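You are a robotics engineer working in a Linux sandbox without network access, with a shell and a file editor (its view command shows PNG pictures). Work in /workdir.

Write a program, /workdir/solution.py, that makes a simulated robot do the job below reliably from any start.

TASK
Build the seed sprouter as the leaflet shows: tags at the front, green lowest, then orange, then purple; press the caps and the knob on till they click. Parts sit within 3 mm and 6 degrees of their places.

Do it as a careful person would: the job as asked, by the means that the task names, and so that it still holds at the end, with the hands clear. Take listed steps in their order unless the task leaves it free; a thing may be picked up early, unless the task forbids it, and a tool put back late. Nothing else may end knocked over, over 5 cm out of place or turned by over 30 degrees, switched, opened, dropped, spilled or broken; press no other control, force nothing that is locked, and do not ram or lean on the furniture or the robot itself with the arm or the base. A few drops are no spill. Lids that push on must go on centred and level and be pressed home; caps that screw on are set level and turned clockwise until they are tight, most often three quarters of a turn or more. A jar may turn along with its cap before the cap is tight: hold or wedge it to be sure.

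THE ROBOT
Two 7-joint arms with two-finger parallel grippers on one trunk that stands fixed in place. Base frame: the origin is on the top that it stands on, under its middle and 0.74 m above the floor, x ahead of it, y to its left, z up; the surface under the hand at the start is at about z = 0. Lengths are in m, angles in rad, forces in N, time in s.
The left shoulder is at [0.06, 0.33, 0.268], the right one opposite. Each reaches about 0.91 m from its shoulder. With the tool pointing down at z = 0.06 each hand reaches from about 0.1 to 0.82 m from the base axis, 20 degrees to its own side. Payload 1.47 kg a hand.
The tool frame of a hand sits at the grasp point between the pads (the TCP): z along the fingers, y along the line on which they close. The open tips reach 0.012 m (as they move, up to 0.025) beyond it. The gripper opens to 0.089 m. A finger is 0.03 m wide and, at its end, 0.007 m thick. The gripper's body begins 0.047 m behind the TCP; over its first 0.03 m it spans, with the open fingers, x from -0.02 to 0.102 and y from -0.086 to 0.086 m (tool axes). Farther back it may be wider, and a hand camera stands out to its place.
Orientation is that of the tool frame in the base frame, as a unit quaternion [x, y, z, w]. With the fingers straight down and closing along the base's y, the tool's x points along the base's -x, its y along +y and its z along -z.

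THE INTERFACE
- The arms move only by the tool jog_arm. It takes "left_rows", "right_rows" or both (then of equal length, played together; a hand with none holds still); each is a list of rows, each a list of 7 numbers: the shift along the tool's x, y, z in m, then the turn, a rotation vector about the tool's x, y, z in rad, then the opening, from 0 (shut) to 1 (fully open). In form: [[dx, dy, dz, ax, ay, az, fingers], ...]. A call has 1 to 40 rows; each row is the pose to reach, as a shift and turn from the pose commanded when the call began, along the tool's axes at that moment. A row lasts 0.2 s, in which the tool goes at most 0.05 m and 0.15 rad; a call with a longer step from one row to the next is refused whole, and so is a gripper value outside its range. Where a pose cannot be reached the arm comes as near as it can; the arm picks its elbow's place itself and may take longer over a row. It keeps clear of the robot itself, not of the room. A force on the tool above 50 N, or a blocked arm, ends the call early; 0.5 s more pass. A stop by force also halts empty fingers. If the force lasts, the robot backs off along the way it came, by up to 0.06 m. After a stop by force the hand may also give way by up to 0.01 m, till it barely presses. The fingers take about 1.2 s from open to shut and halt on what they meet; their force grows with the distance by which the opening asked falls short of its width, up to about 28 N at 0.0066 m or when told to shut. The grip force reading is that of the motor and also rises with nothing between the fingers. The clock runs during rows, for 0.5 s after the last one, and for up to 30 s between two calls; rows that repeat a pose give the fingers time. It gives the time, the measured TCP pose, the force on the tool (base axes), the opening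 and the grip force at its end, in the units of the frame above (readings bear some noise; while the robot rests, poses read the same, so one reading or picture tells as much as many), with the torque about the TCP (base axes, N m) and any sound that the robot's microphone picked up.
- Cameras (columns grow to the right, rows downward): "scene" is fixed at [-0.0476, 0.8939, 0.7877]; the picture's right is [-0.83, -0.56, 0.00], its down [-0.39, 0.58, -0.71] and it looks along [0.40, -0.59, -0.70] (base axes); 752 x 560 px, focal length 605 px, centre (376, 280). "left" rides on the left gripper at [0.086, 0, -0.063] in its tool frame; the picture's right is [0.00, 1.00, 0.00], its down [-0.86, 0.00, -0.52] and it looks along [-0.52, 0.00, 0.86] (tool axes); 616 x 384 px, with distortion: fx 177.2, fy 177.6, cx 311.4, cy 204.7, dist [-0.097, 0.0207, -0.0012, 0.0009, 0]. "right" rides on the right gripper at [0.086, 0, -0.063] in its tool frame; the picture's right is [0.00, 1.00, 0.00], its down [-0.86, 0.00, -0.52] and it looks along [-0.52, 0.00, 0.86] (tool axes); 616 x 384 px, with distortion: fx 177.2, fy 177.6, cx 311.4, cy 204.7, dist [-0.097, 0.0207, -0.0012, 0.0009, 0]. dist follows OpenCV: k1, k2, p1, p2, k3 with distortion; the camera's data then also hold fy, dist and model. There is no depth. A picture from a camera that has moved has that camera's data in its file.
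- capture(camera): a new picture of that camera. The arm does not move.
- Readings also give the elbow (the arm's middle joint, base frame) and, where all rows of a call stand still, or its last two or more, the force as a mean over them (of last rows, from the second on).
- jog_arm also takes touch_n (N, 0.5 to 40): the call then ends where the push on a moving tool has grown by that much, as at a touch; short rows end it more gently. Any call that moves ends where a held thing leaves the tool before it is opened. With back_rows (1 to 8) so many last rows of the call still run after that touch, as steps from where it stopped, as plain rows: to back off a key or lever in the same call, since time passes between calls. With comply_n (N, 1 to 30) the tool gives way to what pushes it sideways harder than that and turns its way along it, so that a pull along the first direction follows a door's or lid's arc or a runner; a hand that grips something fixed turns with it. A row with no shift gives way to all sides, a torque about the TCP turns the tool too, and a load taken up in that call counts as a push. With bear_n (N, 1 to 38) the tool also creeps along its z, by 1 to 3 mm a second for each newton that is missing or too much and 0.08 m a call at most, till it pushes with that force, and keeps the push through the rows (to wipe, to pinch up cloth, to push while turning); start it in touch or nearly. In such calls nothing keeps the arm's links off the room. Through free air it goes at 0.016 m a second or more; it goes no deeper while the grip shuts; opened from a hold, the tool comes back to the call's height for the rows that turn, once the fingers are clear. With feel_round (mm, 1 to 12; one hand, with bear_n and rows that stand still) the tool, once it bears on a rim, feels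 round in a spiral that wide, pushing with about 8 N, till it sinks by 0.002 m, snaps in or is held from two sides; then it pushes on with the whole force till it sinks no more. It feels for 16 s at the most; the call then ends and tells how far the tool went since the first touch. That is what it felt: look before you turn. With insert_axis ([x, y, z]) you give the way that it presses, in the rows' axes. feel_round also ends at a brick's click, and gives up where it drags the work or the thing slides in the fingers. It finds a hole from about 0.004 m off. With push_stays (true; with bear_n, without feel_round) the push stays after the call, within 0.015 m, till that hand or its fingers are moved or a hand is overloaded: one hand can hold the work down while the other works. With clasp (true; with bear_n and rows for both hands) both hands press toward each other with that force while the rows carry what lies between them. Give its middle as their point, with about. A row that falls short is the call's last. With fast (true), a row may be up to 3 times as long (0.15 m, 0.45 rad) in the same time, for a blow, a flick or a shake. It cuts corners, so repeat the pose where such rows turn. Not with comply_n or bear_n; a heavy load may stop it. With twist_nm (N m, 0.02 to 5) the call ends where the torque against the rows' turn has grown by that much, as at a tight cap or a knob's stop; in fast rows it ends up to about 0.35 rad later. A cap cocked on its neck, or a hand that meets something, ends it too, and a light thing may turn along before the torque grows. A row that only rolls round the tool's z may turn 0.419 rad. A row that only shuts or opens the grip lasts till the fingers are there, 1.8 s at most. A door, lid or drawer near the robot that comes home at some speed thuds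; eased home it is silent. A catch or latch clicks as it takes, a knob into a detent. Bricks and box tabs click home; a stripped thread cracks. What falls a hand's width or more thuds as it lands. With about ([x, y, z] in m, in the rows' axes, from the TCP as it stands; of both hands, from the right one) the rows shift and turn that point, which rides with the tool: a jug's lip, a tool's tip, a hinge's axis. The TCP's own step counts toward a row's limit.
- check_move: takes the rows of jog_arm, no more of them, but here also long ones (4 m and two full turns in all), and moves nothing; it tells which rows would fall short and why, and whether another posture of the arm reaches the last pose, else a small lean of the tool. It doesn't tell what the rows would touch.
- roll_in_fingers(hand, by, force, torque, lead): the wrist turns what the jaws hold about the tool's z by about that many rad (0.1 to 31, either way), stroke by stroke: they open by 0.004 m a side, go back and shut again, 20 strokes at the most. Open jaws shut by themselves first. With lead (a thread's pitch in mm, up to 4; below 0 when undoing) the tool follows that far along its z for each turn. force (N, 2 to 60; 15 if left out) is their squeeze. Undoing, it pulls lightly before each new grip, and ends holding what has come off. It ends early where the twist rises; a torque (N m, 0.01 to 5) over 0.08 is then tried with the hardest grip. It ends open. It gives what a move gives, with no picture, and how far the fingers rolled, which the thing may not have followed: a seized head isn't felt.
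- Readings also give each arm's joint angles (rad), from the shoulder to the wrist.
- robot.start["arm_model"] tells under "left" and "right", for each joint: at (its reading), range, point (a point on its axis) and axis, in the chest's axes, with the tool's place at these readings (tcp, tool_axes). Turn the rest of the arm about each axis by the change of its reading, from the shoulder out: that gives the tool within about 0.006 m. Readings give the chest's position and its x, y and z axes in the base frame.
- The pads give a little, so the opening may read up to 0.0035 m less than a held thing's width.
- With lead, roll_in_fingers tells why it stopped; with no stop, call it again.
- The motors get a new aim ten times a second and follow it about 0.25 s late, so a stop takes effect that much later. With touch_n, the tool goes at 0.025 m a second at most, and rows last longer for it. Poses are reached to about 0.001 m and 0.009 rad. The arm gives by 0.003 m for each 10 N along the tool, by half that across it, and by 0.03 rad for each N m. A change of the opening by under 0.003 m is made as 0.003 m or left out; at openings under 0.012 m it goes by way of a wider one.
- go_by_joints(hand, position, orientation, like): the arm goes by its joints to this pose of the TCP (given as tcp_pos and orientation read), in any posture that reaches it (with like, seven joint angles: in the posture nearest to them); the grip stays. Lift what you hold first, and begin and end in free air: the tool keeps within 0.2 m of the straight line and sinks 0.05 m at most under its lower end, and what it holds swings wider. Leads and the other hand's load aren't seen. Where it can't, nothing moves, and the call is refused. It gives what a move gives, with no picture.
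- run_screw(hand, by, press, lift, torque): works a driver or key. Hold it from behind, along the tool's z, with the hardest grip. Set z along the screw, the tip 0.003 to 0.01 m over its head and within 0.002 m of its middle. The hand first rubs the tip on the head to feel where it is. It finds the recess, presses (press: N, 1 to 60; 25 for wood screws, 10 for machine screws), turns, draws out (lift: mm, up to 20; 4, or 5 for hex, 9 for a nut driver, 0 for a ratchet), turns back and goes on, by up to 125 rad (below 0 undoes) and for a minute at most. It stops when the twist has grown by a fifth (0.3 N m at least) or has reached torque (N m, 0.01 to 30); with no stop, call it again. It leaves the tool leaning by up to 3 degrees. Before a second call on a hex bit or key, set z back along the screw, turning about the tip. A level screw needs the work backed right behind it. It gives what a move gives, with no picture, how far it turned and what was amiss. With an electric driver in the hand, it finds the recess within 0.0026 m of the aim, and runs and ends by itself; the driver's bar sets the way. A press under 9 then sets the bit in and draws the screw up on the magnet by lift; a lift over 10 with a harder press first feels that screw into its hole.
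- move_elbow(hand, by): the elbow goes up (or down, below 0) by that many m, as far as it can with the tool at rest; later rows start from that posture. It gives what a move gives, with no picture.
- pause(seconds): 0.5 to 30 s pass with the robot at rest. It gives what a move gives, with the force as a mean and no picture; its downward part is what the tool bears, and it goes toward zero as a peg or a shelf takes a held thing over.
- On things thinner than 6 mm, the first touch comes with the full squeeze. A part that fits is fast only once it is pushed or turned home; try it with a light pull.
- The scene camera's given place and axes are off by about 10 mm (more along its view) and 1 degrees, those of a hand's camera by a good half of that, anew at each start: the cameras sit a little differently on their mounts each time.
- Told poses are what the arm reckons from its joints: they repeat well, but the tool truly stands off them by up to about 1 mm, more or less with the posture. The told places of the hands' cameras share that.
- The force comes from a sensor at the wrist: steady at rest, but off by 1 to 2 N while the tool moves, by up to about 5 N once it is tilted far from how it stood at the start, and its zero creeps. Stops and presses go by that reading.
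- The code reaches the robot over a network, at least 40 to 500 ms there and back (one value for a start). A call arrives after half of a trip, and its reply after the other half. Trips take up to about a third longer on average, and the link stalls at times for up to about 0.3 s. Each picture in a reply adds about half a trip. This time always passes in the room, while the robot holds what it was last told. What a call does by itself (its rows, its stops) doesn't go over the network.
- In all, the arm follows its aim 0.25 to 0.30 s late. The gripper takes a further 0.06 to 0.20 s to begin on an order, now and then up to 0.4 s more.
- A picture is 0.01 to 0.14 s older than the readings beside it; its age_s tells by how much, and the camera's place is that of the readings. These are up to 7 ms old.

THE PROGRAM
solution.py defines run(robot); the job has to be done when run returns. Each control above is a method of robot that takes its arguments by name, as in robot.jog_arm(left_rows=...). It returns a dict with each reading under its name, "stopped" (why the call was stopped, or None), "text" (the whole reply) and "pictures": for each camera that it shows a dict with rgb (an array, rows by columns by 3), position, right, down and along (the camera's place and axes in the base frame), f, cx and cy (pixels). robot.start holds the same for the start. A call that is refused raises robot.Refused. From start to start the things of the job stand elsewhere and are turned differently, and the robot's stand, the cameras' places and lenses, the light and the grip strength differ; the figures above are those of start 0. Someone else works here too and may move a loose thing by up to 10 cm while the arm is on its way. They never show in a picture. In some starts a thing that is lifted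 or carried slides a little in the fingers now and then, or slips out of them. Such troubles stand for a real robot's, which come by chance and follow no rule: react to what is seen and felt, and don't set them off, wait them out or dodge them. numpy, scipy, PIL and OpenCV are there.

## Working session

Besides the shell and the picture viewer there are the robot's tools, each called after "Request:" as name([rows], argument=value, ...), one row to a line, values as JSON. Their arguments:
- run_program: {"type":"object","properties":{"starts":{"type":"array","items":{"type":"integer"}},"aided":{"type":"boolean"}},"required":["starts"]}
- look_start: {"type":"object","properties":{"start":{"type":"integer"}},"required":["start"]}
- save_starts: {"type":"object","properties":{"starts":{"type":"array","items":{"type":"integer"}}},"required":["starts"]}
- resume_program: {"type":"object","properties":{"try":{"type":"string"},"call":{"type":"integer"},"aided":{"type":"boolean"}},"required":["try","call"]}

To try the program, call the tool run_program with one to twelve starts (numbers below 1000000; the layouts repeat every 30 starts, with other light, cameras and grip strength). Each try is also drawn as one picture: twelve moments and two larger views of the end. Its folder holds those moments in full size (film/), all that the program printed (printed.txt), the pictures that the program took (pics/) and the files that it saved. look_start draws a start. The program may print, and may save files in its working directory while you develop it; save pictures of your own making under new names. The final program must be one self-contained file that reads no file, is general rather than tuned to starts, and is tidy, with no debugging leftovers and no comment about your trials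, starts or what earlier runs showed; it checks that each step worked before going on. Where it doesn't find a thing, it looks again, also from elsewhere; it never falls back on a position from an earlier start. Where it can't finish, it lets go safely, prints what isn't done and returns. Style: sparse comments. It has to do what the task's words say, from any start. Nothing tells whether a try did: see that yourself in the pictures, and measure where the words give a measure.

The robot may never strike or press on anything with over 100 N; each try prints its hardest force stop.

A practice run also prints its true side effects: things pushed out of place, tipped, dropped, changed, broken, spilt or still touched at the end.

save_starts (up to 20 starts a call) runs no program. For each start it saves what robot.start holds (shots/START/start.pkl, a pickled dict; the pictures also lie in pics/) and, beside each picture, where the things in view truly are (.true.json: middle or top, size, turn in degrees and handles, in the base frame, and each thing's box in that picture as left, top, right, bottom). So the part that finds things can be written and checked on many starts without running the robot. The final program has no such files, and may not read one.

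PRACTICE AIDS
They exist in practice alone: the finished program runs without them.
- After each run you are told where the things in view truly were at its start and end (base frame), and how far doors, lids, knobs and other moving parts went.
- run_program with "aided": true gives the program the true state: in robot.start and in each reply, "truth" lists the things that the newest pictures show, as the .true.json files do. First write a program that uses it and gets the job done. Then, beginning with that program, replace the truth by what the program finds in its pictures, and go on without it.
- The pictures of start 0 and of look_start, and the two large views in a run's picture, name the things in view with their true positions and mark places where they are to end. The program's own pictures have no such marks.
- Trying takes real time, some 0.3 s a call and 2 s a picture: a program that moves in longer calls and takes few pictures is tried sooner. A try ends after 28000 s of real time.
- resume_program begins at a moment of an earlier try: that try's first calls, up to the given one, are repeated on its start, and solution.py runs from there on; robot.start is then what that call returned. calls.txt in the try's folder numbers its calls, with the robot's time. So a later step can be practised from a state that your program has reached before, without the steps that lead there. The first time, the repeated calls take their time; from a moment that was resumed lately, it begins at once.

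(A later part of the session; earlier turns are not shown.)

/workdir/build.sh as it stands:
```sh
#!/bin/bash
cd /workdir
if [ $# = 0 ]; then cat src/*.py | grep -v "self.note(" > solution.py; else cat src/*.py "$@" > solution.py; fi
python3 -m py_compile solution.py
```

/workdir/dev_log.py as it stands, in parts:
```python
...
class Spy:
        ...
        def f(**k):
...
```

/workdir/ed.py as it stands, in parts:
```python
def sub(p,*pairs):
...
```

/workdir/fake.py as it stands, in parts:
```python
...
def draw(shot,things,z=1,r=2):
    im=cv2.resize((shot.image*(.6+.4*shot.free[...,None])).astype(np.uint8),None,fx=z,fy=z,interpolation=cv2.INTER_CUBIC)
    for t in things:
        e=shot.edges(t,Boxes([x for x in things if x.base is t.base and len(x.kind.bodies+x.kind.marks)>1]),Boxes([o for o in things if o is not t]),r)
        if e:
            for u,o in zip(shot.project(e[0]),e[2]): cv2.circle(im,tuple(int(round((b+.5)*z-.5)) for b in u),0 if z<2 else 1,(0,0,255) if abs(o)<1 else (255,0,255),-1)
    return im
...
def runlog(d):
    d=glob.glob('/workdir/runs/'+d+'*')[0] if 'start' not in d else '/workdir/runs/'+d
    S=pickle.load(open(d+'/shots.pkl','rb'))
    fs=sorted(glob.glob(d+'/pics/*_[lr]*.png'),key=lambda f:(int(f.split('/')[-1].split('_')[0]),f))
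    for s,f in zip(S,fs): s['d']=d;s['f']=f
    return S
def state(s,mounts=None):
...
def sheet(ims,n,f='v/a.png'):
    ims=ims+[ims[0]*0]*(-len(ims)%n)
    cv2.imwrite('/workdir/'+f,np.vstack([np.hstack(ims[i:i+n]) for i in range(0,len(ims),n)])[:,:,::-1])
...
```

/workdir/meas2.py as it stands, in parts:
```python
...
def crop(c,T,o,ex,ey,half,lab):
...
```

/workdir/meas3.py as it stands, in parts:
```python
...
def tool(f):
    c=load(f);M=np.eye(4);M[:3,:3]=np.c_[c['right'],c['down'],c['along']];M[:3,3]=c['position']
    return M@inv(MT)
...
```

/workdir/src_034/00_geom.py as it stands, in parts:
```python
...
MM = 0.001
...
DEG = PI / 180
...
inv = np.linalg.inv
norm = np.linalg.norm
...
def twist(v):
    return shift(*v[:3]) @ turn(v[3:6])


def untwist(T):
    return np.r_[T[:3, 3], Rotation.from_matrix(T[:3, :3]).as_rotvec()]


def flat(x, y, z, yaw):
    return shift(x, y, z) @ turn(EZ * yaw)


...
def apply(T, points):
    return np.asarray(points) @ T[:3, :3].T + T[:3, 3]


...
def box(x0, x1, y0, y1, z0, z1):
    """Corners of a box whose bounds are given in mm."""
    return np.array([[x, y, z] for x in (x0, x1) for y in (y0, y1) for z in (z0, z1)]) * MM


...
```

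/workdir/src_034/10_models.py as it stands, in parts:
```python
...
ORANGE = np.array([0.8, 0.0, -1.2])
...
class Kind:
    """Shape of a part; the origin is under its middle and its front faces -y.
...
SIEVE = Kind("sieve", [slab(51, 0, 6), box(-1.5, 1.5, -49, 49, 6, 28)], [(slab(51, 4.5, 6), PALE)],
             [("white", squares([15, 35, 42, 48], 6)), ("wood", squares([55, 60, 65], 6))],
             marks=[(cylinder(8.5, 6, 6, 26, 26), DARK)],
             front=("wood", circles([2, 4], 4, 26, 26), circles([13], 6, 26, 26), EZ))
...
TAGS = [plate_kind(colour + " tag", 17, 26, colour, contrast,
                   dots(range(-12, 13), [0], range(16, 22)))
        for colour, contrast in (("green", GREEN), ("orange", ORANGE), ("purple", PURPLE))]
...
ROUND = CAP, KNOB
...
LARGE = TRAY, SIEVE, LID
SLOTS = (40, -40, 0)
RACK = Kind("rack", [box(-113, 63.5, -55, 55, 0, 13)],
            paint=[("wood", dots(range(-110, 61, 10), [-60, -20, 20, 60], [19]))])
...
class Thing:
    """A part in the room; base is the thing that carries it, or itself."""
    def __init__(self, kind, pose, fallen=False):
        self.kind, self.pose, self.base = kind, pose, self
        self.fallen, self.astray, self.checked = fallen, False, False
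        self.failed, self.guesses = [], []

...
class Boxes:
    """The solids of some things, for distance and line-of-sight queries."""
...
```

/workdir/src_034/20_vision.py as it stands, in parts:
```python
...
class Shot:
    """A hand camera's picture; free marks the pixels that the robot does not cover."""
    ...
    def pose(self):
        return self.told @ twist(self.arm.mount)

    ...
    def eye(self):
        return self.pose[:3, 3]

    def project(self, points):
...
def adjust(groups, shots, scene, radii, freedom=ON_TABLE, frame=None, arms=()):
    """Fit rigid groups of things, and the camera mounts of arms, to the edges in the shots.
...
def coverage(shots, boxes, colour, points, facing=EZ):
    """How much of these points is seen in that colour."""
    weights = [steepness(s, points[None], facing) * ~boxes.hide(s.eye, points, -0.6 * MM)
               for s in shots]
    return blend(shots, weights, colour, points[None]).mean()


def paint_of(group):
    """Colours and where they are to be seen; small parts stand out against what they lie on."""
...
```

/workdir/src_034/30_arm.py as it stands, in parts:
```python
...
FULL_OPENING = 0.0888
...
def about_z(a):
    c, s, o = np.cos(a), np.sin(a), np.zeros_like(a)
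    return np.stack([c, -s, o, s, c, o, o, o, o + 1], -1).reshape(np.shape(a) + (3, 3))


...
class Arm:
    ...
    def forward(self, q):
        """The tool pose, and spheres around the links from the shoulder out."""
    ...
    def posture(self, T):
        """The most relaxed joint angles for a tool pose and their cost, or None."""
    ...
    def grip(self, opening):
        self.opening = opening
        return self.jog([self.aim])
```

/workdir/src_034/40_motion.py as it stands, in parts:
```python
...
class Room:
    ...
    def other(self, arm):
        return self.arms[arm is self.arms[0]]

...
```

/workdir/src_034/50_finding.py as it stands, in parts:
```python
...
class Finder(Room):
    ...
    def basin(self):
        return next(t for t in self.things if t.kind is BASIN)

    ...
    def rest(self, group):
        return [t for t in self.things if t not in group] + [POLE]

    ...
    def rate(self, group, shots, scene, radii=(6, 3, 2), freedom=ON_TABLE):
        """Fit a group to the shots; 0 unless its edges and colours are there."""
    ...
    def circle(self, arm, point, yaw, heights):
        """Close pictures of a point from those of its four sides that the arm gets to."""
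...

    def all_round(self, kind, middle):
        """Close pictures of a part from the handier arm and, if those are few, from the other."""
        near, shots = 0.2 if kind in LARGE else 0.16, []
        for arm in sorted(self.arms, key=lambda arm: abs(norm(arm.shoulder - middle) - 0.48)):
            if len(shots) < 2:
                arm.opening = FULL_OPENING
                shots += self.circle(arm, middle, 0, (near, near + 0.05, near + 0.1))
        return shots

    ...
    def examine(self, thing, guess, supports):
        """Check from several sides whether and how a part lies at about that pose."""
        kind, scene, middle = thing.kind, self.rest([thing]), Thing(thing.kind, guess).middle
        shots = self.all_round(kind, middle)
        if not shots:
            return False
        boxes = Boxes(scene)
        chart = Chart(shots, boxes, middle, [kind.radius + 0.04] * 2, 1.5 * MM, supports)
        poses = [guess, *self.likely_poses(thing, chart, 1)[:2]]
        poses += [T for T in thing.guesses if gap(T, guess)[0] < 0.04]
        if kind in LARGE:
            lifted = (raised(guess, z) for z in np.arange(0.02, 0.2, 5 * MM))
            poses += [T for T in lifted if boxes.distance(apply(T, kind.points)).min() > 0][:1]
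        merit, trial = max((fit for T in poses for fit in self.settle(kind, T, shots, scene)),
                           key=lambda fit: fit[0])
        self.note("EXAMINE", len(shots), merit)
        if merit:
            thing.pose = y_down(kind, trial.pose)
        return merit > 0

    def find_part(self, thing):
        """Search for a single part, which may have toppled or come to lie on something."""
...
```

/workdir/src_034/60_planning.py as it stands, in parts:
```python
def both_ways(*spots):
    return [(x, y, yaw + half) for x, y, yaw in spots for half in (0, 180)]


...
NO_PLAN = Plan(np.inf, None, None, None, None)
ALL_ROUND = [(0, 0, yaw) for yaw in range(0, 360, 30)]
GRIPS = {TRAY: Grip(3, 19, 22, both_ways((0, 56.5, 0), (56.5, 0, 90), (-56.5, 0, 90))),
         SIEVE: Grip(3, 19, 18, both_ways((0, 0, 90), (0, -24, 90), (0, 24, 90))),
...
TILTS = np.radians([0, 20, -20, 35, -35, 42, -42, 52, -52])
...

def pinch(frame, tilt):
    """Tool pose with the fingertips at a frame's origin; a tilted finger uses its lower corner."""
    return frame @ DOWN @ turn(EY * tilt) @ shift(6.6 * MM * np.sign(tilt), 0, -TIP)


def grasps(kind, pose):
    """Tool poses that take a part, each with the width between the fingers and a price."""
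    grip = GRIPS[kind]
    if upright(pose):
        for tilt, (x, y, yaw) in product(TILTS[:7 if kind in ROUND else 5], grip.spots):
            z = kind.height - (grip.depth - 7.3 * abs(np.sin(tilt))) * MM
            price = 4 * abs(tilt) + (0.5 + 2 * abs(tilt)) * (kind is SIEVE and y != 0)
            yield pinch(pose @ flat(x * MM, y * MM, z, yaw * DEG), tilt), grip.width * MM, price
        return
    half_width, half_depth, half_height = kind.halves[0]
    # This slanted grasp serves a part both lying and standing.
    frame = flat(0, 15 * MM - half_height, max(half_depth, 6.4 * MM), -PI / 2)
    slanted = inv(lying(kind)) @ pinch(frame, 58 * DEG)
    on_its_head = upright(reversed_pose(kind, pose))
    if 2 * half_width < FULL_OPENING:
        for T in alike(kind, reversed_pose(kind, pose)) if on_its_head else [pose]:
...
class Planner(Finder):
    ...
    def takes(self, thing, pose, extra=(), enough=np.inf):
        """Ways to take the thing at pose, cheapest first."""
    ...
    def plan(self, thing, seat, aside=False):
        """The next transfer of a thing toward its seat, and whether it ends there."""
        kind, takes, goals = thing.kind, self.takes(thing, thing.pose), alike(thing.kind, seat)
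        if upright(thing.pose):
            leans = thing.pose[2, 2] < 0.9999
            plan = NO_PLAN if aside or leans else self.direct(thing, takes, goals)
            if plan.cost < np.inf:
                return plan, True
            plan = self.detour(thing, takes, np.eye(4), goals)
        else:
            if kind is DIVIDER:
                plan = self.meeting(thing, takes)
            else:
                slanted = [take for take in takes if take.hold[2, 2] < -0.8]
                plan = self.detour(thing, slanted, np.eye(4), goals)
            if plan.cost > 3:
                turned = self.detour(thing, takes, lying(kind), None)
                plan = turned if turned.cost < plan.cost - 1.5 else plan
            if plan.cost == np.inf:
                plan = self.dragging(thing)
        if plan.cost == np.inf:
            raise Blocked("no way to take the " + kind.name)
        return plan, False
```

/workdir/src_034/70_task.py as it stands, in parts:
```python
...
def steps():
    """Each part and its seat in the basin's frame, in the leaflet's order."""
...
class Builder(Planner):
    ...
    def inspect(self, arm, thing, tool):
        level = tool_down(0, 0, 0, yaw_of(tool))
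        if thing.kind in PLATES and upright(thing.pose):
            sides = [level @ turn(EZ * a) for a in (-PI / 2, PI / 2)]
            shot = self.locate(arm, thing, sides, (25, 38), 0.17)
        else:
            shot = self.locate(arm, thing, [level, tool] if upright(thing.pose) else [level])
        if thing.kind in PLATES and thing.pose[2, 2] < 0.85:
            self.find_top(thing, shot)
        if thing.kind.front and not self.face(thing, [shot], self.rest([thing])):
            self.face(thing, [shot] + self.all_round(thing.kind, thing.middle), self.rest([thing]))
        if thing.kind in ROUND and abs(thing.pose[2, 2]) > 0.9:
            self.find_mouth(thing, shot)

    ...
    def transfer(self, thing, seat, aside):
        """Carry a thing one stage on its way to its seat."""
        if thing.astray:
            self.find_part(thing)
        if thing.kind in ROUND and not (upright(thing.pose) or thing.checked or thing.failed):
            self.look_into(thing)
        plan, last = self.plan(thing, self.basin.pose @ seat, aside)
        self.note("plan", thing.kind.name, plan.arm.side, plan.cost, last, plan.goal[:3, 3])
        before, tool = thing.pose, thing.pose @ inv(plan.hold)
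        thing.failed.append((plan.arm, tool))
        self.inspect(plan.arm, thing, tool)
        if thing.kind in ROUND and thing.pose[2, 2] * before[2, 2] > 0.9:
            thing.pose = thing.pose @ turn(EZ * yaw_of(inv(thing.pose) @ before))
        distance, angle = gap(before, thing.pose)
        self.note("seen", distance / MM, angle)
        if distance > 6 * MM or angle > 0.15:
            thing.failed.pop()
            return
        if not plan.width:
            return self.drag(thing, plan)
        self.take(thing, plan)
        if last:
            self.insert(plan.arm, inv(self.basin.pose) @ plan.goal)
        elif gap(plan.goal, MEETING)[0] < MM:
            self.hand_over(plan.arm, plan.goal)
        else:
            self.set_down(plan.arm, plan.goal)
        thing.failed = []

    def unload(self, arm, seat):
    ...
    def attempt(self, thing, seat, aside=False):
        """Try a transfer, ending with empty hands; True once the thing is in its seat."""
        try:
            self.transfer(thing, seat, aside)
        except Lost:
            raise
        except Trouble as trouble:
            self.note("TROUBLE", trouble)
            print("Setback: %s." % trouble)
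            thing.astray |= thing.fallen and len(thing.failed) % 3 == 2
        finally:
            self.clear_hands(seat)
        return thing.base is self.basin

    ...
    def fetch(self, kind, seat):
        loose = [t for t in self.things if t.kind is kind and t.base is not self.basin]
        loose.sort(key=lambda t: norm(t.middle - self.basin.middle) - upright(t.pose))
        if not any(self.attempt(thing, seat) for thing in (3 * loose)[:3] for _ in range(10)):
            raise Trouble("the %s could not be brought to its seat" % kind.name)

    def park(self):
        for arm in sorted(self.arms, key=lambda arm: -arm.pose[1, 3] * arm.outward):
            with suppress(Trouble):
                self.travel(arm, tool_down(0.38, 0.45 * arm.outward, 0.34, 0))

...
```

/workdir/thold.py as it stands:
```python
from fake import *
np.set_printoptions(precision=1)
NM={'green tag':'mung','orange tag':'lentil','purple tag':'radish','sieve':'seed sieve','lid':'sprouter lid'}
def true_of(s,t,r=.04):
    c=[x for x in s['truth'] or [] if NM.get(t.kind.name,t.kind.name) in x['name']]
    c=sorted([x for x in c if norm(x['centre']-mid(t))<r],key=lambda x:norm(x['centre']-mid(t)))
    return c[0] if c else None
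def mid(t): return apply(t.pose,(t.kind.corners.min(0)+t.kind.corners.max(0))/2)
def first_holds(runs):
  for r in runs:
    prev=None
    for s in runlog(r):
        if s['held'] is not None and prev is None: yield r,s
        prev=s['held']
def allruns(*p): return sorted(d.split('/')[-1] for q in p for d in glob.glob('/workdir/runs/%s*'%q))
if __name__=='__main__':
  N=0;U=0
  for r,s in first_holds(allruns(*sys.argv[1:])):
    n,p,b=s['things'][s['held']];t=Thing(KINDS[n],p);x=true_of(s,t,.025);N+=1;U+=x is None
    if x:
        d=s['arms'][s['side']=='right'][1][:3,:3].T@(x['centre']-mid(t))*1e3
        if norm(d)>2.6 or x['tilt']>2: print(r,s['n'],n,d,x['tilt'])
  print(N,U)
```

```bash
cd /workdir && cat > toff2.py <<'E'
from thold import *
np.set_printoptions(precision=2)
rows=[]
for r in allruns(*sys.argv[1:]):
    try: S=runlog(r)
    except Exception: continue
    bs=[x for s in S for x in s['truth'] or [] if 'basin' in x['name']]
    if not bs: continue
    b=bs[-1];B=flat(*b['centre'][:2],0,b['yaw']*DEG);last={};tool={}
    for s in S:
        for x in s['truth'] or []:
            p=apply(inv(B),x['centre'])*1e3
            n=x['name'].split()[-1];nom={'tray':(0,-12.5),'cap':(26,26),'tag':(0,-78)}.get(n,(0,0))
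            if n=='tray': nom=about_z((x['yaw']-b['yaw'])*DEG)[:2,:2]@nom
            if norm(p[:2]-nom)<6 and p[2]>50 and p[2]<170: last[n[:3],round(p[2])]=(p[:2]-nom)
        if s['held'] is not None:
            n=s['things'][s['held']][0];lev=sum(a=='tray' and c=='basin' for a,_,c in s['things'])
            T=s['arms'][s['side']=='right'][1];P=s['things'][s['held']][1]
            tool[n[:3],lev]=(inv(B)@T,inv(P)@T)
    last['tra',25]=np.zeros(2)
    for k in range(3):
        for n,z,zp,lev in (('tra',60+35*k,25+35*k,k),('sie',57+35*k,60+35*k,k+1),('div',60+35*k,60+35*k,k+1))+((('lid',157,130,3),) if k==2 else ()):
            if (n,z) in last and ('tra',zp) in last and (n,lev) in tool:
                d=last[n,z]-last['tra',zp];T,H=tool[n,lev]
                side=('back' if H[1,3]>.045 else 'right' if H[0,3]>.045 else 'left') if n=='tra' else ''
                rows.append((n,k,side,*d,*(d@T[:2,:2])))
import collections
for key in (lambda r:r[:1],lambda r:r[:2],lambda r:(r[0],r[2])):
    G=collections.defaultdict(list)
    for r in rows: G[key(r)].append(r[3:])
    for k,v in sorted(G.items()): print(k,len(v),np.mean(v,0),np.std(v,0))
E
python3 toff2.py 02 03
```

```text
('div',) 129 [-0.18 -0.02  0.02  0.05] [0.73 0.57 0.75 0.57]
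('lid',) 41 [-0.07  0.02 -0.   -0.03] [0.41 0.5  0.49 0.43]
('sie',) 131 [-0.18 -0.03  0.04 -0.06] [0.63 0.54 0.53 0.65]
('tra',) 132 [-0.02  0.14  0.06 -0.07] [0.48 0.54 0.52 0.52]
('div', 0) 44 [-0.16 -0.14 -0.15  0.05] [0.76 0.57 0.76 0.58]
('div', 1) 44 [-0.15 -0.04  0.08  0.02] [0.62 0.54 0.63 0.54]
('div', 2) 41 [-0.22  0.11  0.13  0.09] [0.8  0.59 0.82 0.59]
('lid', 2) 41 [-0.07  0.02 -0.   -0.03] [0.41 0.5  0.49 0.43]
('sie', 0) 44 [-0.16 -0.1  -0.03 -0.05] [0.71 0.49 0.5  0.72]
('sie', 1) 44 [-0.21 -0.04  0.08 -0.14] [0.55 0.52 0.52 0.58]
('sie', 2) 43 [-0.15  0.04  0.08  0.02] [0.61 0.58 0.57 0.62]
('tra', 0) 44 [-0.08  0.28  0.21 -0.04] [0.5  0.42 0.47 0.49]
('tra', 1) 44 [-0.    0.08 -0.01 -0.01] [0.47 0.58 0.49 0.56]
('tra', 2) 44 [ 0.02  0.06 -0.01 -0.16] [0.48 0.58 0.56 0.48]
('div', '') 129 [-0.18 -0.02  0.02  0.05] [0.73 0.57 0.75 0.57]
('lid', '') 41 [-0.07  0.02 -0.   -0.03] [0.41 0.5  0.49 0.43]
('sie', '') 131 [-0.18 -0.03  0.04 -0.06] [0.63 0.54 0.53 0.65]
('tra', 'back') 48 [ 0.03  0.28  0.03 -0.01] [0.48 0.51 0.48 0.58]
('tra', 'left') 36 [0.04 0.11 0.12 0.05] [0.49 0.59 0.58 0.49]
('tra', 'right') 48 [-0.11  0.03  0.06 -0.21] [0.47 0.51 0.51 0.43]
```

```bash
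cd /workdir && cat dev_resume.py resume.txt; tail -32 runs/034_start133/calls.txt | tr '\n' ';'; ls runs/034_start133/pics/*.png | tail -12; python3 - <<'E'
import glob,cv2,numpy as np
fs=sorted(glob.glob('/workdir/runs/034_start133/pics/*.png'))[-8:]
ims=[cv2.imread(f)[:300,108:508] for f in fs]
cv2.imwrite('/workdir/v/a.png',np.vstack([np.hstack(ims[:4]),np.hstack(ims[4:])]))
E
```

```text
import glob
RES=eval(open('/workdir/resume.txt').read())
def restore(robot):
    d=glob.glob('/workdir/runs/'+RES['run']+'*')[0];S=pickle.load(open(d+'/shots.pkl','rb'))
    s=[x for x in S if x['n']>=RES['shot']][0]
    st=pickle.load(open('/workdir/shots/%d/start.pkl'%(int(d.split('start')[-1])%30),'rb'))
    st.update({k:v for k,v in robot.start.items()});robot.start=st
    STATE['n']=RES['call']
    W=Builder(robot);K={k.name:k for k in KIT+TAGS+[DIVIDER]}
    for a,m in zip(W.arms,s['mounts']): a.mount=m
    W.things=[Thing(K[n],p) for n,p,b in s['things']]
    for t,(n,p,b) in zip(W.things,s['things']):
        if n=='cap': t.pose=y_down(CAP,p)
        if b!=n: t.base=next(x for x in W.things if x.kind.name==b)
    arm=W.arms[s['side']=='right'];W.table=s['table']
    if s['held'] is not None: arm.held=W.things[s['held']];arm.hold=arm.first_hold=inv(s['arms'][s['side']=='right'][1])@arm.held.pose;arm.opening=0
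    return W,arm
def _run(robot):
    W,arm=restore(robot)
    todo=list(steps())[len(W.group(W.basin))-1:][:RES.get('steps',99)]
    if 'code' in RES: exec(open(RES['code']).read(),{**globals(),**locals()});return
    if arm.held:
        kind,seat=todo.pop(0)
        goal=min(alike(kind,W.basin.pose@seat),key=lambda T:gap(T,arm.held.pose)[1])
        W.insert(arm,inv(W.basin.pose)@goal)
    for kind,seat in todo: W.fetch(kind,seat)
dict(run='025_start51',call=582,shot=585,code='/workdir/ex_51.py')
405 947.3 s jog_arm;406 948.6 s jog_arm;407 949.9 s jog_arm;408 951.1 s jog_arm;409 952.3 s jog_arm;410 953.3 s jog_arm;411 954.7 s jog_arm;412 956.7 s jog_arm;413 960.0 s jog_arm;414 960.3 s capture;415 964.0 s jog_arm;416 964.3 s capture;417 965.7 s jog_arm;418 968.7 s jog_arm;419 970.3 s jog_arm;420 971.7 s jog_arm;421 973.3 s jog_arm;422 974.7 s jog_arm;423 976.7 s jog_arm;424 978.7 s jog_arm;425 979.0 s capture;426 982.1 s jog_arm;427 982.4 s capture;428 986.1 s jog_arm;429 986.4 s capture;430 990.1 s jog_arm;431 990.4 s capture;432 994.4 s jog_arm;433 994.6 s capture;434 1003.3 s jog_arm;435 1012.1 s jog_arm;436 1013.5 s jog_arm;runs/034_start133/pics/413_left.png
runs/034_start133/pics/418_left.png
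runs/034_start133/pics/424_right.png
runs/034_start133/pics/426_right.png
runs/034_start133/pics/435_right.png
runs/034_start133/pics/465_right.png
runs/034_start133/pics/467_right.png
runs/034_start133/pics/476_right.png
runs/034_start133/pics/478_right.png
runs/034_start133/pics/480_right.png
runs/034_start133/pics/483_right.png
runs/034_start133/pics/485_right.png
```

View /workdir/v/a.png

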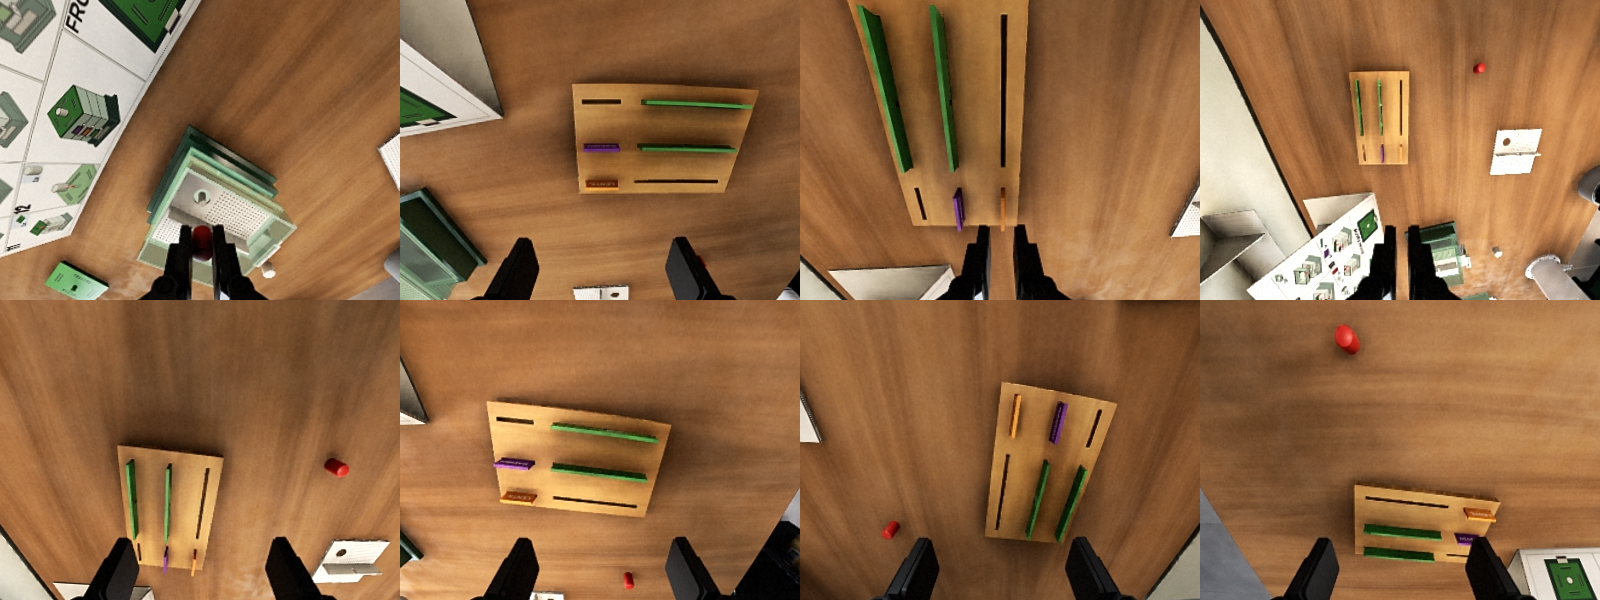

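```bash
cd /workdir && cat runs/034_start133/pics/485_right.json | tr -d ' \n' | cut -c1-700; echo; cat > t133.py <<'E'
from thold import *
np.set_printoptions(precision=2)
S=runlog('035_start133')
s=next(s for s in S if sum(b=='basin' for n,p,b in s['things'])==9)
W,_=state(s);arm=W.arms[1]
def load(f):
    pic=json.load(open(f[:-3]+'json'));pic['rgb']=cv2.imread(f)[:,:,::-1].copy()
    told=np.eye(4);told[:3]=np.transpose([pic[k] for k in ("right","down","along","position")])
    ref=next(x for x in S if x['side']=='right');t0=np.eye(4);t0[:3]=np.transpose([ref['pic'][k] for k in ("right","down","along","position")])
    arm.pose=arm.aim=told@inv(t0)@ref['arms'][1][1];arm.q=arm.posture(arm.pose)[0];arm.width=arm.opening=FULL_OPENING
    return Shot(pic,arm,np.vstack([arm.forward(arm.q)[1],arm.column]))
fs=sorted(glob.glob('/workdir/runs/034_start133/pics/*.png'))[-5:]
sh=[load(f) for f in fs]
W.overlook=lambda *a:sh[0]
W.all_round=lambda *a:sh[1:]
t=next(t for t in W.things if t.kind is TAGS[1]);P0=t.pose;t.base=t;t.guesses=[t.pose]
if __name__=='__main__':
    st=W.settle
    def settle(*a):
        out=list(st(*a))
        for m,tr in sorted(out,key=lambda e:-e[0])[:4]+out[:1]: print('   ',round(m,3),untwist(inv(P0)@tr.pose)/MM)
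        print();return out
    W.settle=settle
    W.find_part(t);print(untwist(inv(P0)@t.pose)/MM,t.middle/MM,t.pose[2,2],len(W.takes(t,t.pose)))
E
python3 t133.py
```

```text
{"position":[0.397,-0.2307,0.1873],"right":[-0.0053,1.0,-0.0003],"down":[0.8574,0.0048,0.5146],"along":[0.5146,0.0024,-0.8574],"f":177.2,"cx":311.4,"cy":204.7,"fy":177.6,"dist":[-0.097,0.0207,-0.0012,0.0009,0],"model":"radial","age_s":0.021}

FELL [ 511.76 -137.32    6.  ]
looks (0.31, [500.0, -236.0, 26.0]) (0.25, [503.0, -218.0, 26.0]) (0.19, [512.0, -137.0, 19.0])
looks (0.32, [512.0, -137.0, 19.0])
    0.0 [ 117.17    3.06    7.     -0.     -0.   3136.77]
    0 [   91.04     0.9      7.02   123.89  -142.83 -3125.91]
    0 [  104.38     1.32    17.16     1.85  -498.65 -3091.6 ]
    0 [  103.77     1.28    17.06    10.03  -494.42 -3089.41]
    0.0 [ 117.17    3.06    7.     -0.     -0.   3136.77]

    0.535 [  0.11   6.42  -2.78 224.94  10.59  33.13]
    0.531 [ -0.1    5.4   -3.24 177.28  -7.    13.08]
    0.504 [  0.38   6.51  -2.71 231.05  -0.35  36.96]
    0.502 [  -1.13   -2.32   -1.79 -201.76   77.55   -0.24]
    0.473 [ 1.05  2.81 -0.   -0.    0.   -2.48]

EXAMINE 4 0.535456047387962
[    0.11     6.42    -2.78   -16.43   348.9  -3088.85] [ 515.22 -138.07   15.89] 0.974755234763017 0
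```

```bash
cd /workdir && cat > t133b.py <<'E'
from t133 import *
scene=W.rest([t])
ims=[]
for radii in ((2,2),(3,2,2),(4,3,2,2),(6,4,3,2,2)):
    tr=Thing(t.kind,P0,True)
    m=W.rate([tr],sh[1:],scene,radii)
    print(radii,m,adjust([[tr]],sh[1:],scene,(2,)),untwist(inv(P0)@tr.pose)/MM,[coverage(sh[1:],Boxes(scene),*e) for e in paint_of([tr])])
tr=Thing(t.kind,P0,True)
rack=[x for x in W.things if x.base.kind is RACK]
for s in sh[1:]:
    ims.append(crop(s,tr.middle,36,5))
for s in sh[1:]:
    u=s.project(tr.middle);im=draw(s,[tr]+rack,5)
    ims.append(cv2.getRectSubPix(im,(360,360),((u[0]+.5)*5,(u[1]+.5)*5)))
for s in sh[1:]:
    ims.append(crop(s,tr.middle,36,5,im=np.dstack([s.image@ORANGE*2]*3)))
sheet(ims,4)
E
python3 t133b.py
```

```text
(2, 2) 0 [np.float64(0.4411764705882353)] [ -0.43   0.27   0.     0.    -0.   -82.67] [np.float64(0.6087327519428611), np.float64(0.8009701211525069)]
(3, 2, 2) 0 [np.float64(0.6176470588235294)] [  1.01   2.51  -0.    -0.    -0.   -25.35] [np.float64(0.6364249936607081), np.float64(0.8435119660898911)]
(4, 3, 2, 2) 0.441247616027171 [np.float64(0.7058823529411765)] [ 1.06  2.82 -0.   -0.   -0.   -3.64] [np.float64(0.6247132886344696), np.float64(0.8392201745647038)]
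(6, 4, 3, 2, 2) 0.44061750157250734 [np.float64(0.6911764705882353)] [ 1.1   2.82 -0.   -0.   -0.    0.53] [np.float64(0.6242879968786645), np.float64(0.8397601429554644)]
```

View /workdir/v/a.png

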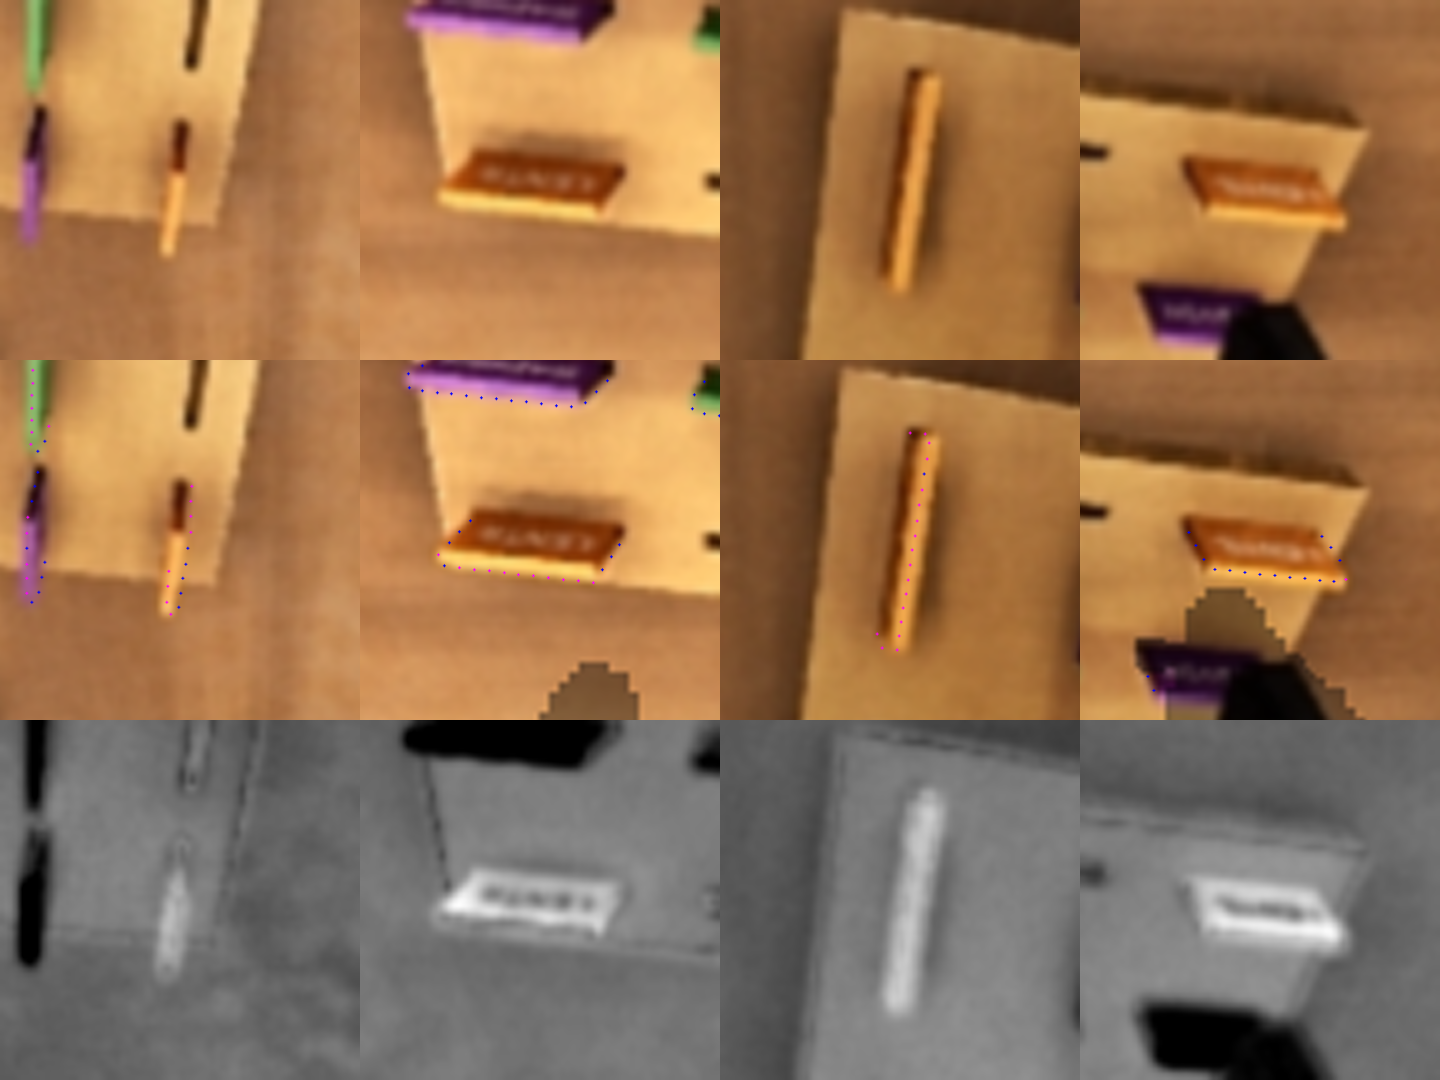

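```bash
cd /workdir && python3 - <<'E'
from ed import sub
sub('src/10_models.py',
'''RACK = Kind("rack", [box(-113, 63.5, -55, 55, 0, 13)],''','''# The rack's solid goes on into the table, so that depth in it counts from its top.
RACK = Kind("rack", [box(-113, 63.5, -55, 55, -13, 13)],''',
"self.failed, self.guesses = [], []","self.failed, self.guesses, self.setbacks = [], [], 0")
sub('src/50_finding.py',
'''    def all_round(self, kind, middle):
        """Close pictures of a part from the handier arm and, if those are few, from the other."""
        near, shots = 0.2 if kind in LARGE else 0.16, []
''','''    def all_round(self, thing, middle):
        """Close pictures of a part from the handier arm and, if those are few, from the other."""
        near, shots = 0.2 if thing.kind in LARGE else 0.16, []
        yaw = (thing.setbacks + 1) // 3 * 35 * DEG
''',
"shots += self.circle(arm, middle, 0, (near,","shots += self.circle(arm, middle, yaw, (near,",
"shots = self.all_round(kind, middle)","shots = self.all_round(thing, middle)")
sub('src/70_task.py',
"self.all_round(thing.kind, thing.middle)","self.all_round(thing, thing.middle)",
"        thing.failed = []\n","        thing.failed, thing.setbacks = [], 0\n",
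"""            thing.astray |= thing.fallen and len(thing.failed) % 3 == 2
""","""            thing.setbacks += 1
            thing.astray |= thing.fallen and thing.setbacks % 3 == 2
""")
sub('src/60_planning.py',
"both_ways((0, 56.5, 0), (56.5","both_ways((0, 56.3, 0), (56.5",
"""        for tilt, (x, y, yaw) in product(TILTS[:7 if kind in ROUND else 5], grip.spots):
            z = kind.height - (grip.depth - 7.3 * abs(np.sin(tilt))) * MM
            price = 4 * abs(tilt) + (0.5 + 2 * abs(tilt)) * (kind is SIEVE and y != 0)
""","""        tilts, rises = TILTS[:7 if kind in ROUND else 5], (0, 5) if leaning(pose) else (0,)
        for rise, tilt, (x, y, yaw) in product(rises, tilts, grip.spots):
            z = kind.height - (grip.depth - rise - 7.3 * abs(np.sin(tilt))) * MM
            price = rise / 2 + 4 * abs(tilt) + (0.5 + 2 * abs(tilt)) * (kind is SIEVE and y != 0)
""",
"""def pinch(frame""","""def leaning(pose):
    return pose[2, 2] < 0.9999


def pinch(frame""",
"""            leans = thing.pose[2, 2] < 0.9999
            plan = NO_PLAN if aside or leans else self.direct""","""            plan = NO_PLAN if aside or leaning(thing.pose) else self.direct""")
E
python3 t133.py; cat > t133c.py <<'E'
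from t133 import *
for v in ([0.11,6.42,-2.78,224.94,10.59,33.13],[-1.13,-2.32,-1.79,-201.76,77.55,0],[1,2.8,0,0,0,0]):
    t.pose=P0@twist(np.array(v)*MM);p,l=W.plan(t,W.basin.pose@list(steps())[8][1]);print(p.cost,p.arm.side,l,p.hold[:3,3]/MM)
E
python3 t133c.py
python3 - <<'E'
import glob,json,numpy as np
for f in sorted(glob.glob('/workdir/runs/034_start122/pics/*.json'))[-75:-20]:
    p=json.load(open(f));print(f.split('/')[-1][:5],np.round(p['position'],2),end=' ')
E
```

```text
FELL [ 511.76 -137.32    6.  ]
looks (0.31, [500.0, -236.0, 26.0]) (0.25, [503.0, -218.0, 26.0]) (0.19, [512.0, -137.0, 19.0])
looks (0.32, [512.0, -137.0, 19.0])
    0.0 [ 117.17    3.06    7.     -0.     -0.   3136.77]
    0 [   91.04     0.9      7.02   123.89  -142.83 -3125.91]
    0 [  104.38     1.32    17.16     1.85  -498.65 -3091.6 ]
    0 [  103.77     1.28    17.06    10.03  -494.42 -3089.41]
    0.0 [ 117.17    3.06    7.     -0.     -0.   3136.77]

    0.473 [ 1.05  2.81 -0.   -0.    0.   -2.48]
    0.405 [   0.37  -10.72    1.86 -563.16   30.05    5.89]
    0 [   6.8    21.43   27.19 1974.71   -7.99 -356.63]
    0.473 [ 1.05  2.81 -0.   -0.    0.   -2.48]

EXAMINE 4 0.47337693659298213
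[ 1.05  2.81 -0.   -0.    0.   -2.48] [ 514.41 -138.73   19.  ] 1.0 18
2.725465253937039 right False [ 0.  0. 42.]
1.7682997118657344 right False [11.56  0.   38.62]
0.3561774395201378 right True [ 0.  0. 37.]
426_r [ 0.45 -0.21  0.19] 428_r [ 0.56 -0.1   0.19] 430_r [ 0.66 -0.21  0.19] 432_r [ 0.56 -0.31  0.19] 434_r [ 0.56 -0.28  0.19] 436_r [ 0.66 -0.18  0.19] 438_r [ 0.56 -0.07  0.19] 440_r [ 0.45 -0.18  0.19] 442_r [ 0.37 -0.2   0.39] 444_r [ 0.36 -0.01  0.16] 446_r [0.47 0.09 0.16] 448_r [ 0.57 -0.01  0.16] 450_r [ 0.47 -0.12  0.16] 455_l [ 0.45 -0.06  0.15] 457_l [0.48 0.01 0.15] 459_l [0.51 0.08 0.13] 471_l [0.32 0.09 0.39] 474_r [ 0.22 -0.07  0.17] 476_r [0.32 0.04 0.17] 478_r [0.22 0.14 0.17] 480_r [0.11 0.04 0.17] 484_l [0.21 0.01 0.15] 489_r [0.2  0.05 0.15] 491_r [0.24 0.02 0.18] 507_l [0.27 0.04 0.18] 509_l [ 0.24 -0.07  0.14] 520_l [ 0.26 -0.09  0.39] 524_r [ 0.29 -0.16  0.16] 526_r [ 0.39 -0.06  0.16] 528_r [0.29 0.05 0.16] 530_r [ 0.18 -0.06  0.16] 532_r [ 0.3  -0.08  0.15] 535_r [ 0.27 -0.04  0.15] 537_r [0.21 0.01 0.13] 550_r [0.25 0.01 0.15] 552_r [ 0.3  -0.01  0.18] 568_l [0.27 0.04 0.18] 570_l [ 0.24 -0.07  0.15] 577_l [0.33 0.07 0.24] 582_l [0.33 0.07 0.25] 584_r [ 0.68 -0.22  0.19] 586_r [ 0.6  -0.32  0.15] 596_r [0.51 0.17 0.23] 601_r [0.51 0.17 0.25] 604_l [0.32 0.52 0.22] 606_l [0.4  0.53 0.15] 614_l [0.36 0.07 0.24] 619_l [0.36 0.07 0.29] 621_l [ 0.29 -0.14  0.21] 623_l [ 0.34 -0.13  0.14] 631_l [0.39 0.25 0.27] 636_l [0.39 0.25 0.28] 643_r [ 0.34 -0.25  0.16] 646_r [ 0.4  -0.28  0.16] 648_r [ 0.48 -0.27  0.09] 
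```

```bash
cd /workdir && cat > pv.py <<'E'
import glob,cv2,numpy as np,sys
r,a,b=sys.argv[1],int(sys.argv[2]),int(sys.argv[3])
ims=[]
for f in sorted(glob.glob('/workdir/runs/%s/pics/*.png'%r)):
    n=f.split('/')[-1]
    if a<=int(n.split('_')[0])<=b:
        im=cv2.imread(f)[30:290,178:438].copy();cv2.putText(im,n[:5],(2,14),0,.5,(255,255,0),1);ims.append(im)
ims+=[ims[0]*0]*(-len(ims)%6)
cv2.imwrite('/workdir/v/a.png',np.vstack([np.hstack(ims[i:i+6]) for i in range(0,len(ims),6)]))
E
python3 pv.py 034_start122 455 570
```

```text
(no output)
```

View /workdir/v/a.png

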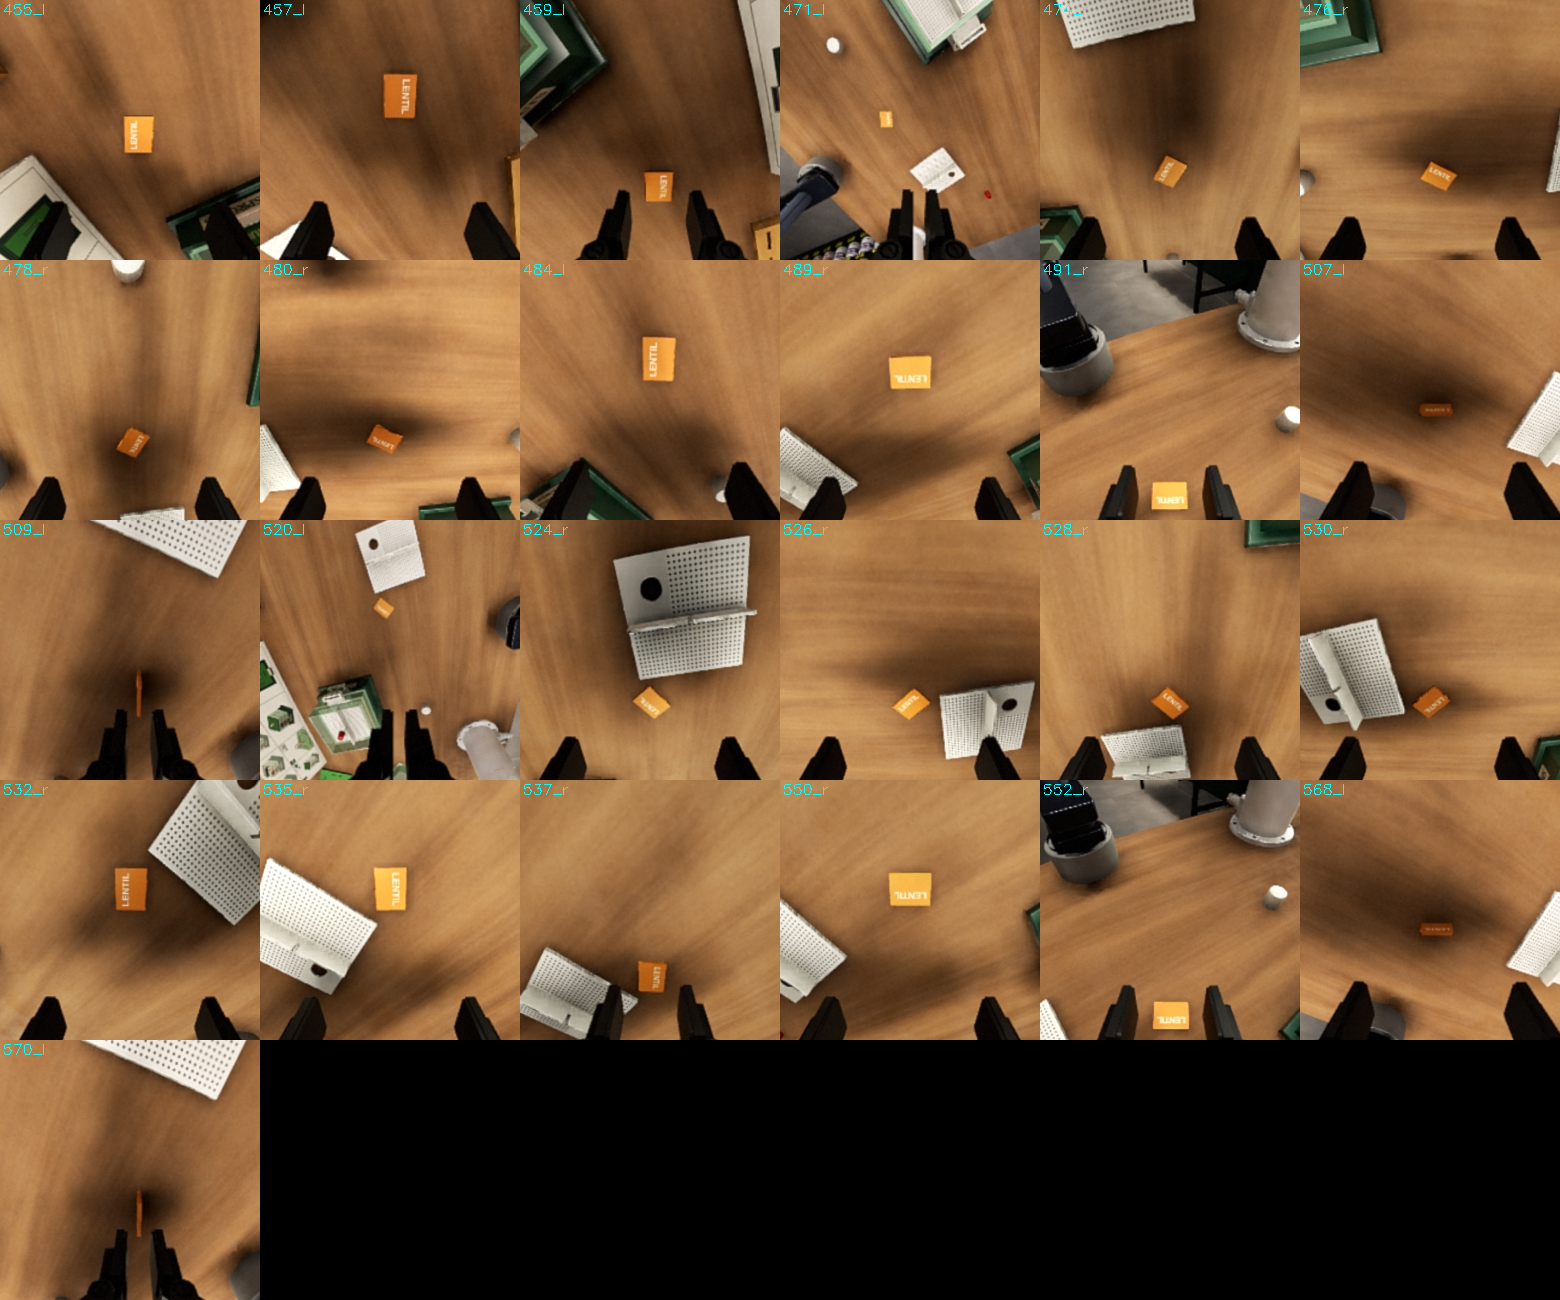

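```bash
cd /workdir && python3 - <<'E'
from thold import *
S=runlog('035_start133')
s=next(s for s in S if sum(b=='basin' for n,p,b in s['things'])==9)
open('resume.txt','w').write("dict(run='035_start133',call=423,shot=%d,code='/workdir/ex_133.py')"%s['n'])
open('ex_133.py','w').write('''
t=[t for t in W.things if t.kind is TAGS[1]][0];t.base=t;t.guesses=[t.pose];t.astray=True;t.setbacks=1
for kind,seat in todo[:2]: W.fetch(kind,seat)
W.park()
''')
E
./build.sh dev_log.py dev_resume.py; cat resume.txt
```

```text
dict(run='035_start133',call=423,shot=391,code='/workdir/ex_133.py')
```

Request:
resume_program(try="034_start133", call=423, aided=true)

```text
start 133: the program ran to its end; ended at 1338 s after 154 calls; force stops 0; side effects: none; picture: runs/036_start133/film.png
truly, at the start (base frame, m): sprouter basin middle [0.453, 0.151, 0.023], turned -82.0 degrees; sprouting tray middle [0.317, 0.338, 0.021], turned -92.0 degrees; seed sieve middle [0.257, 0.049, 0.014], turned -177.0 degrees; sieve divider middle [0.5, -0.224, 0.017], turned -98.0 degrees; mung tag middle [0.591, -0.148, 0.019], turned -98.0 degrees; sprouting tray middle [0.486, 0.323, 0.021], turned -85.0 degrees; seed sieve middle [0.48, -0.021, 0.014], turned 108.0 degrees; sieve divider middle [0.54, -0.229, 0.017], turned -98.0 degrees; lentil tag middle [0.512, -0.137, 0.019], turned -98.0 degrees; seed sieve middle [0.253, -0.104, 0.014], turned -93.0 degrees; sieve divider middle [0.58, -0.234, 0.017], turned -98.0 degrees; radish tag middle [0.551, -0.143, 0.019], turned -98.0 degrees; sprouting tray middle [0.277, 0.512, 0.021], turned -75.0 degrees; sprouter lid middle [0.547, 0.523, 0.013], turned -7.0 degrees; siphon cap middle [0.314, 0.227, 0.008],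 turned -143.0 degrees; siphon cap middle [0.292, 0.126, 0.008], turned 5.0 degrees
truly, at the end (base frame, m): sprouter basin middle [0.453, 0.151, 0.023], turned -82.0 degrees; sprouting tray middle [0.44, 0.15, 0.095], turned -82.0 degrees; seed sieve middle [0.453, 0.152, 0.092], turned -82.0 degrees; sieve divider middle [0.453, 0.151, 0.06], turned -82.0 degrees; mung tag middle [0.375, 0.141, 0.064], turned 98.0 degrees; sprouting tray middle [0.441, 0.15, 0.06], turned -82.0 degrees; seed sieve middle [0.453, 0.151, 0.057], turned -82.0 degrees; sieve divider middle [0.453, 0.152, 0.095], turned -82.0 degrees; lentil tag middle [0.375, 0.14, 0.099], turned -82.0 degrees; seed sieve middle [0.253, -0.104, 0.014], turned -93.0 degrees; sieve divider middle [0.582, -0.235, 0.017], turned -98.0 degrees; radish tag middle [0.555, -0.143, 0.019], turned -98.0 degrees; sprouting tray middle [0.277, 0.512, 0.021], turned -75.0 degrees; sprouter lid middle [0.547, 0.523, 0.013], turned -7.0 degrees; siphon cap middle [0.482, 0.13, 0.091], turned -68.0 degrees; siphon cap middle [0.482, 0.13, 0.056], turned -32.0 degrees
Setback: the orange tag left the fingers.
Setback: the divider does not go in.
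```

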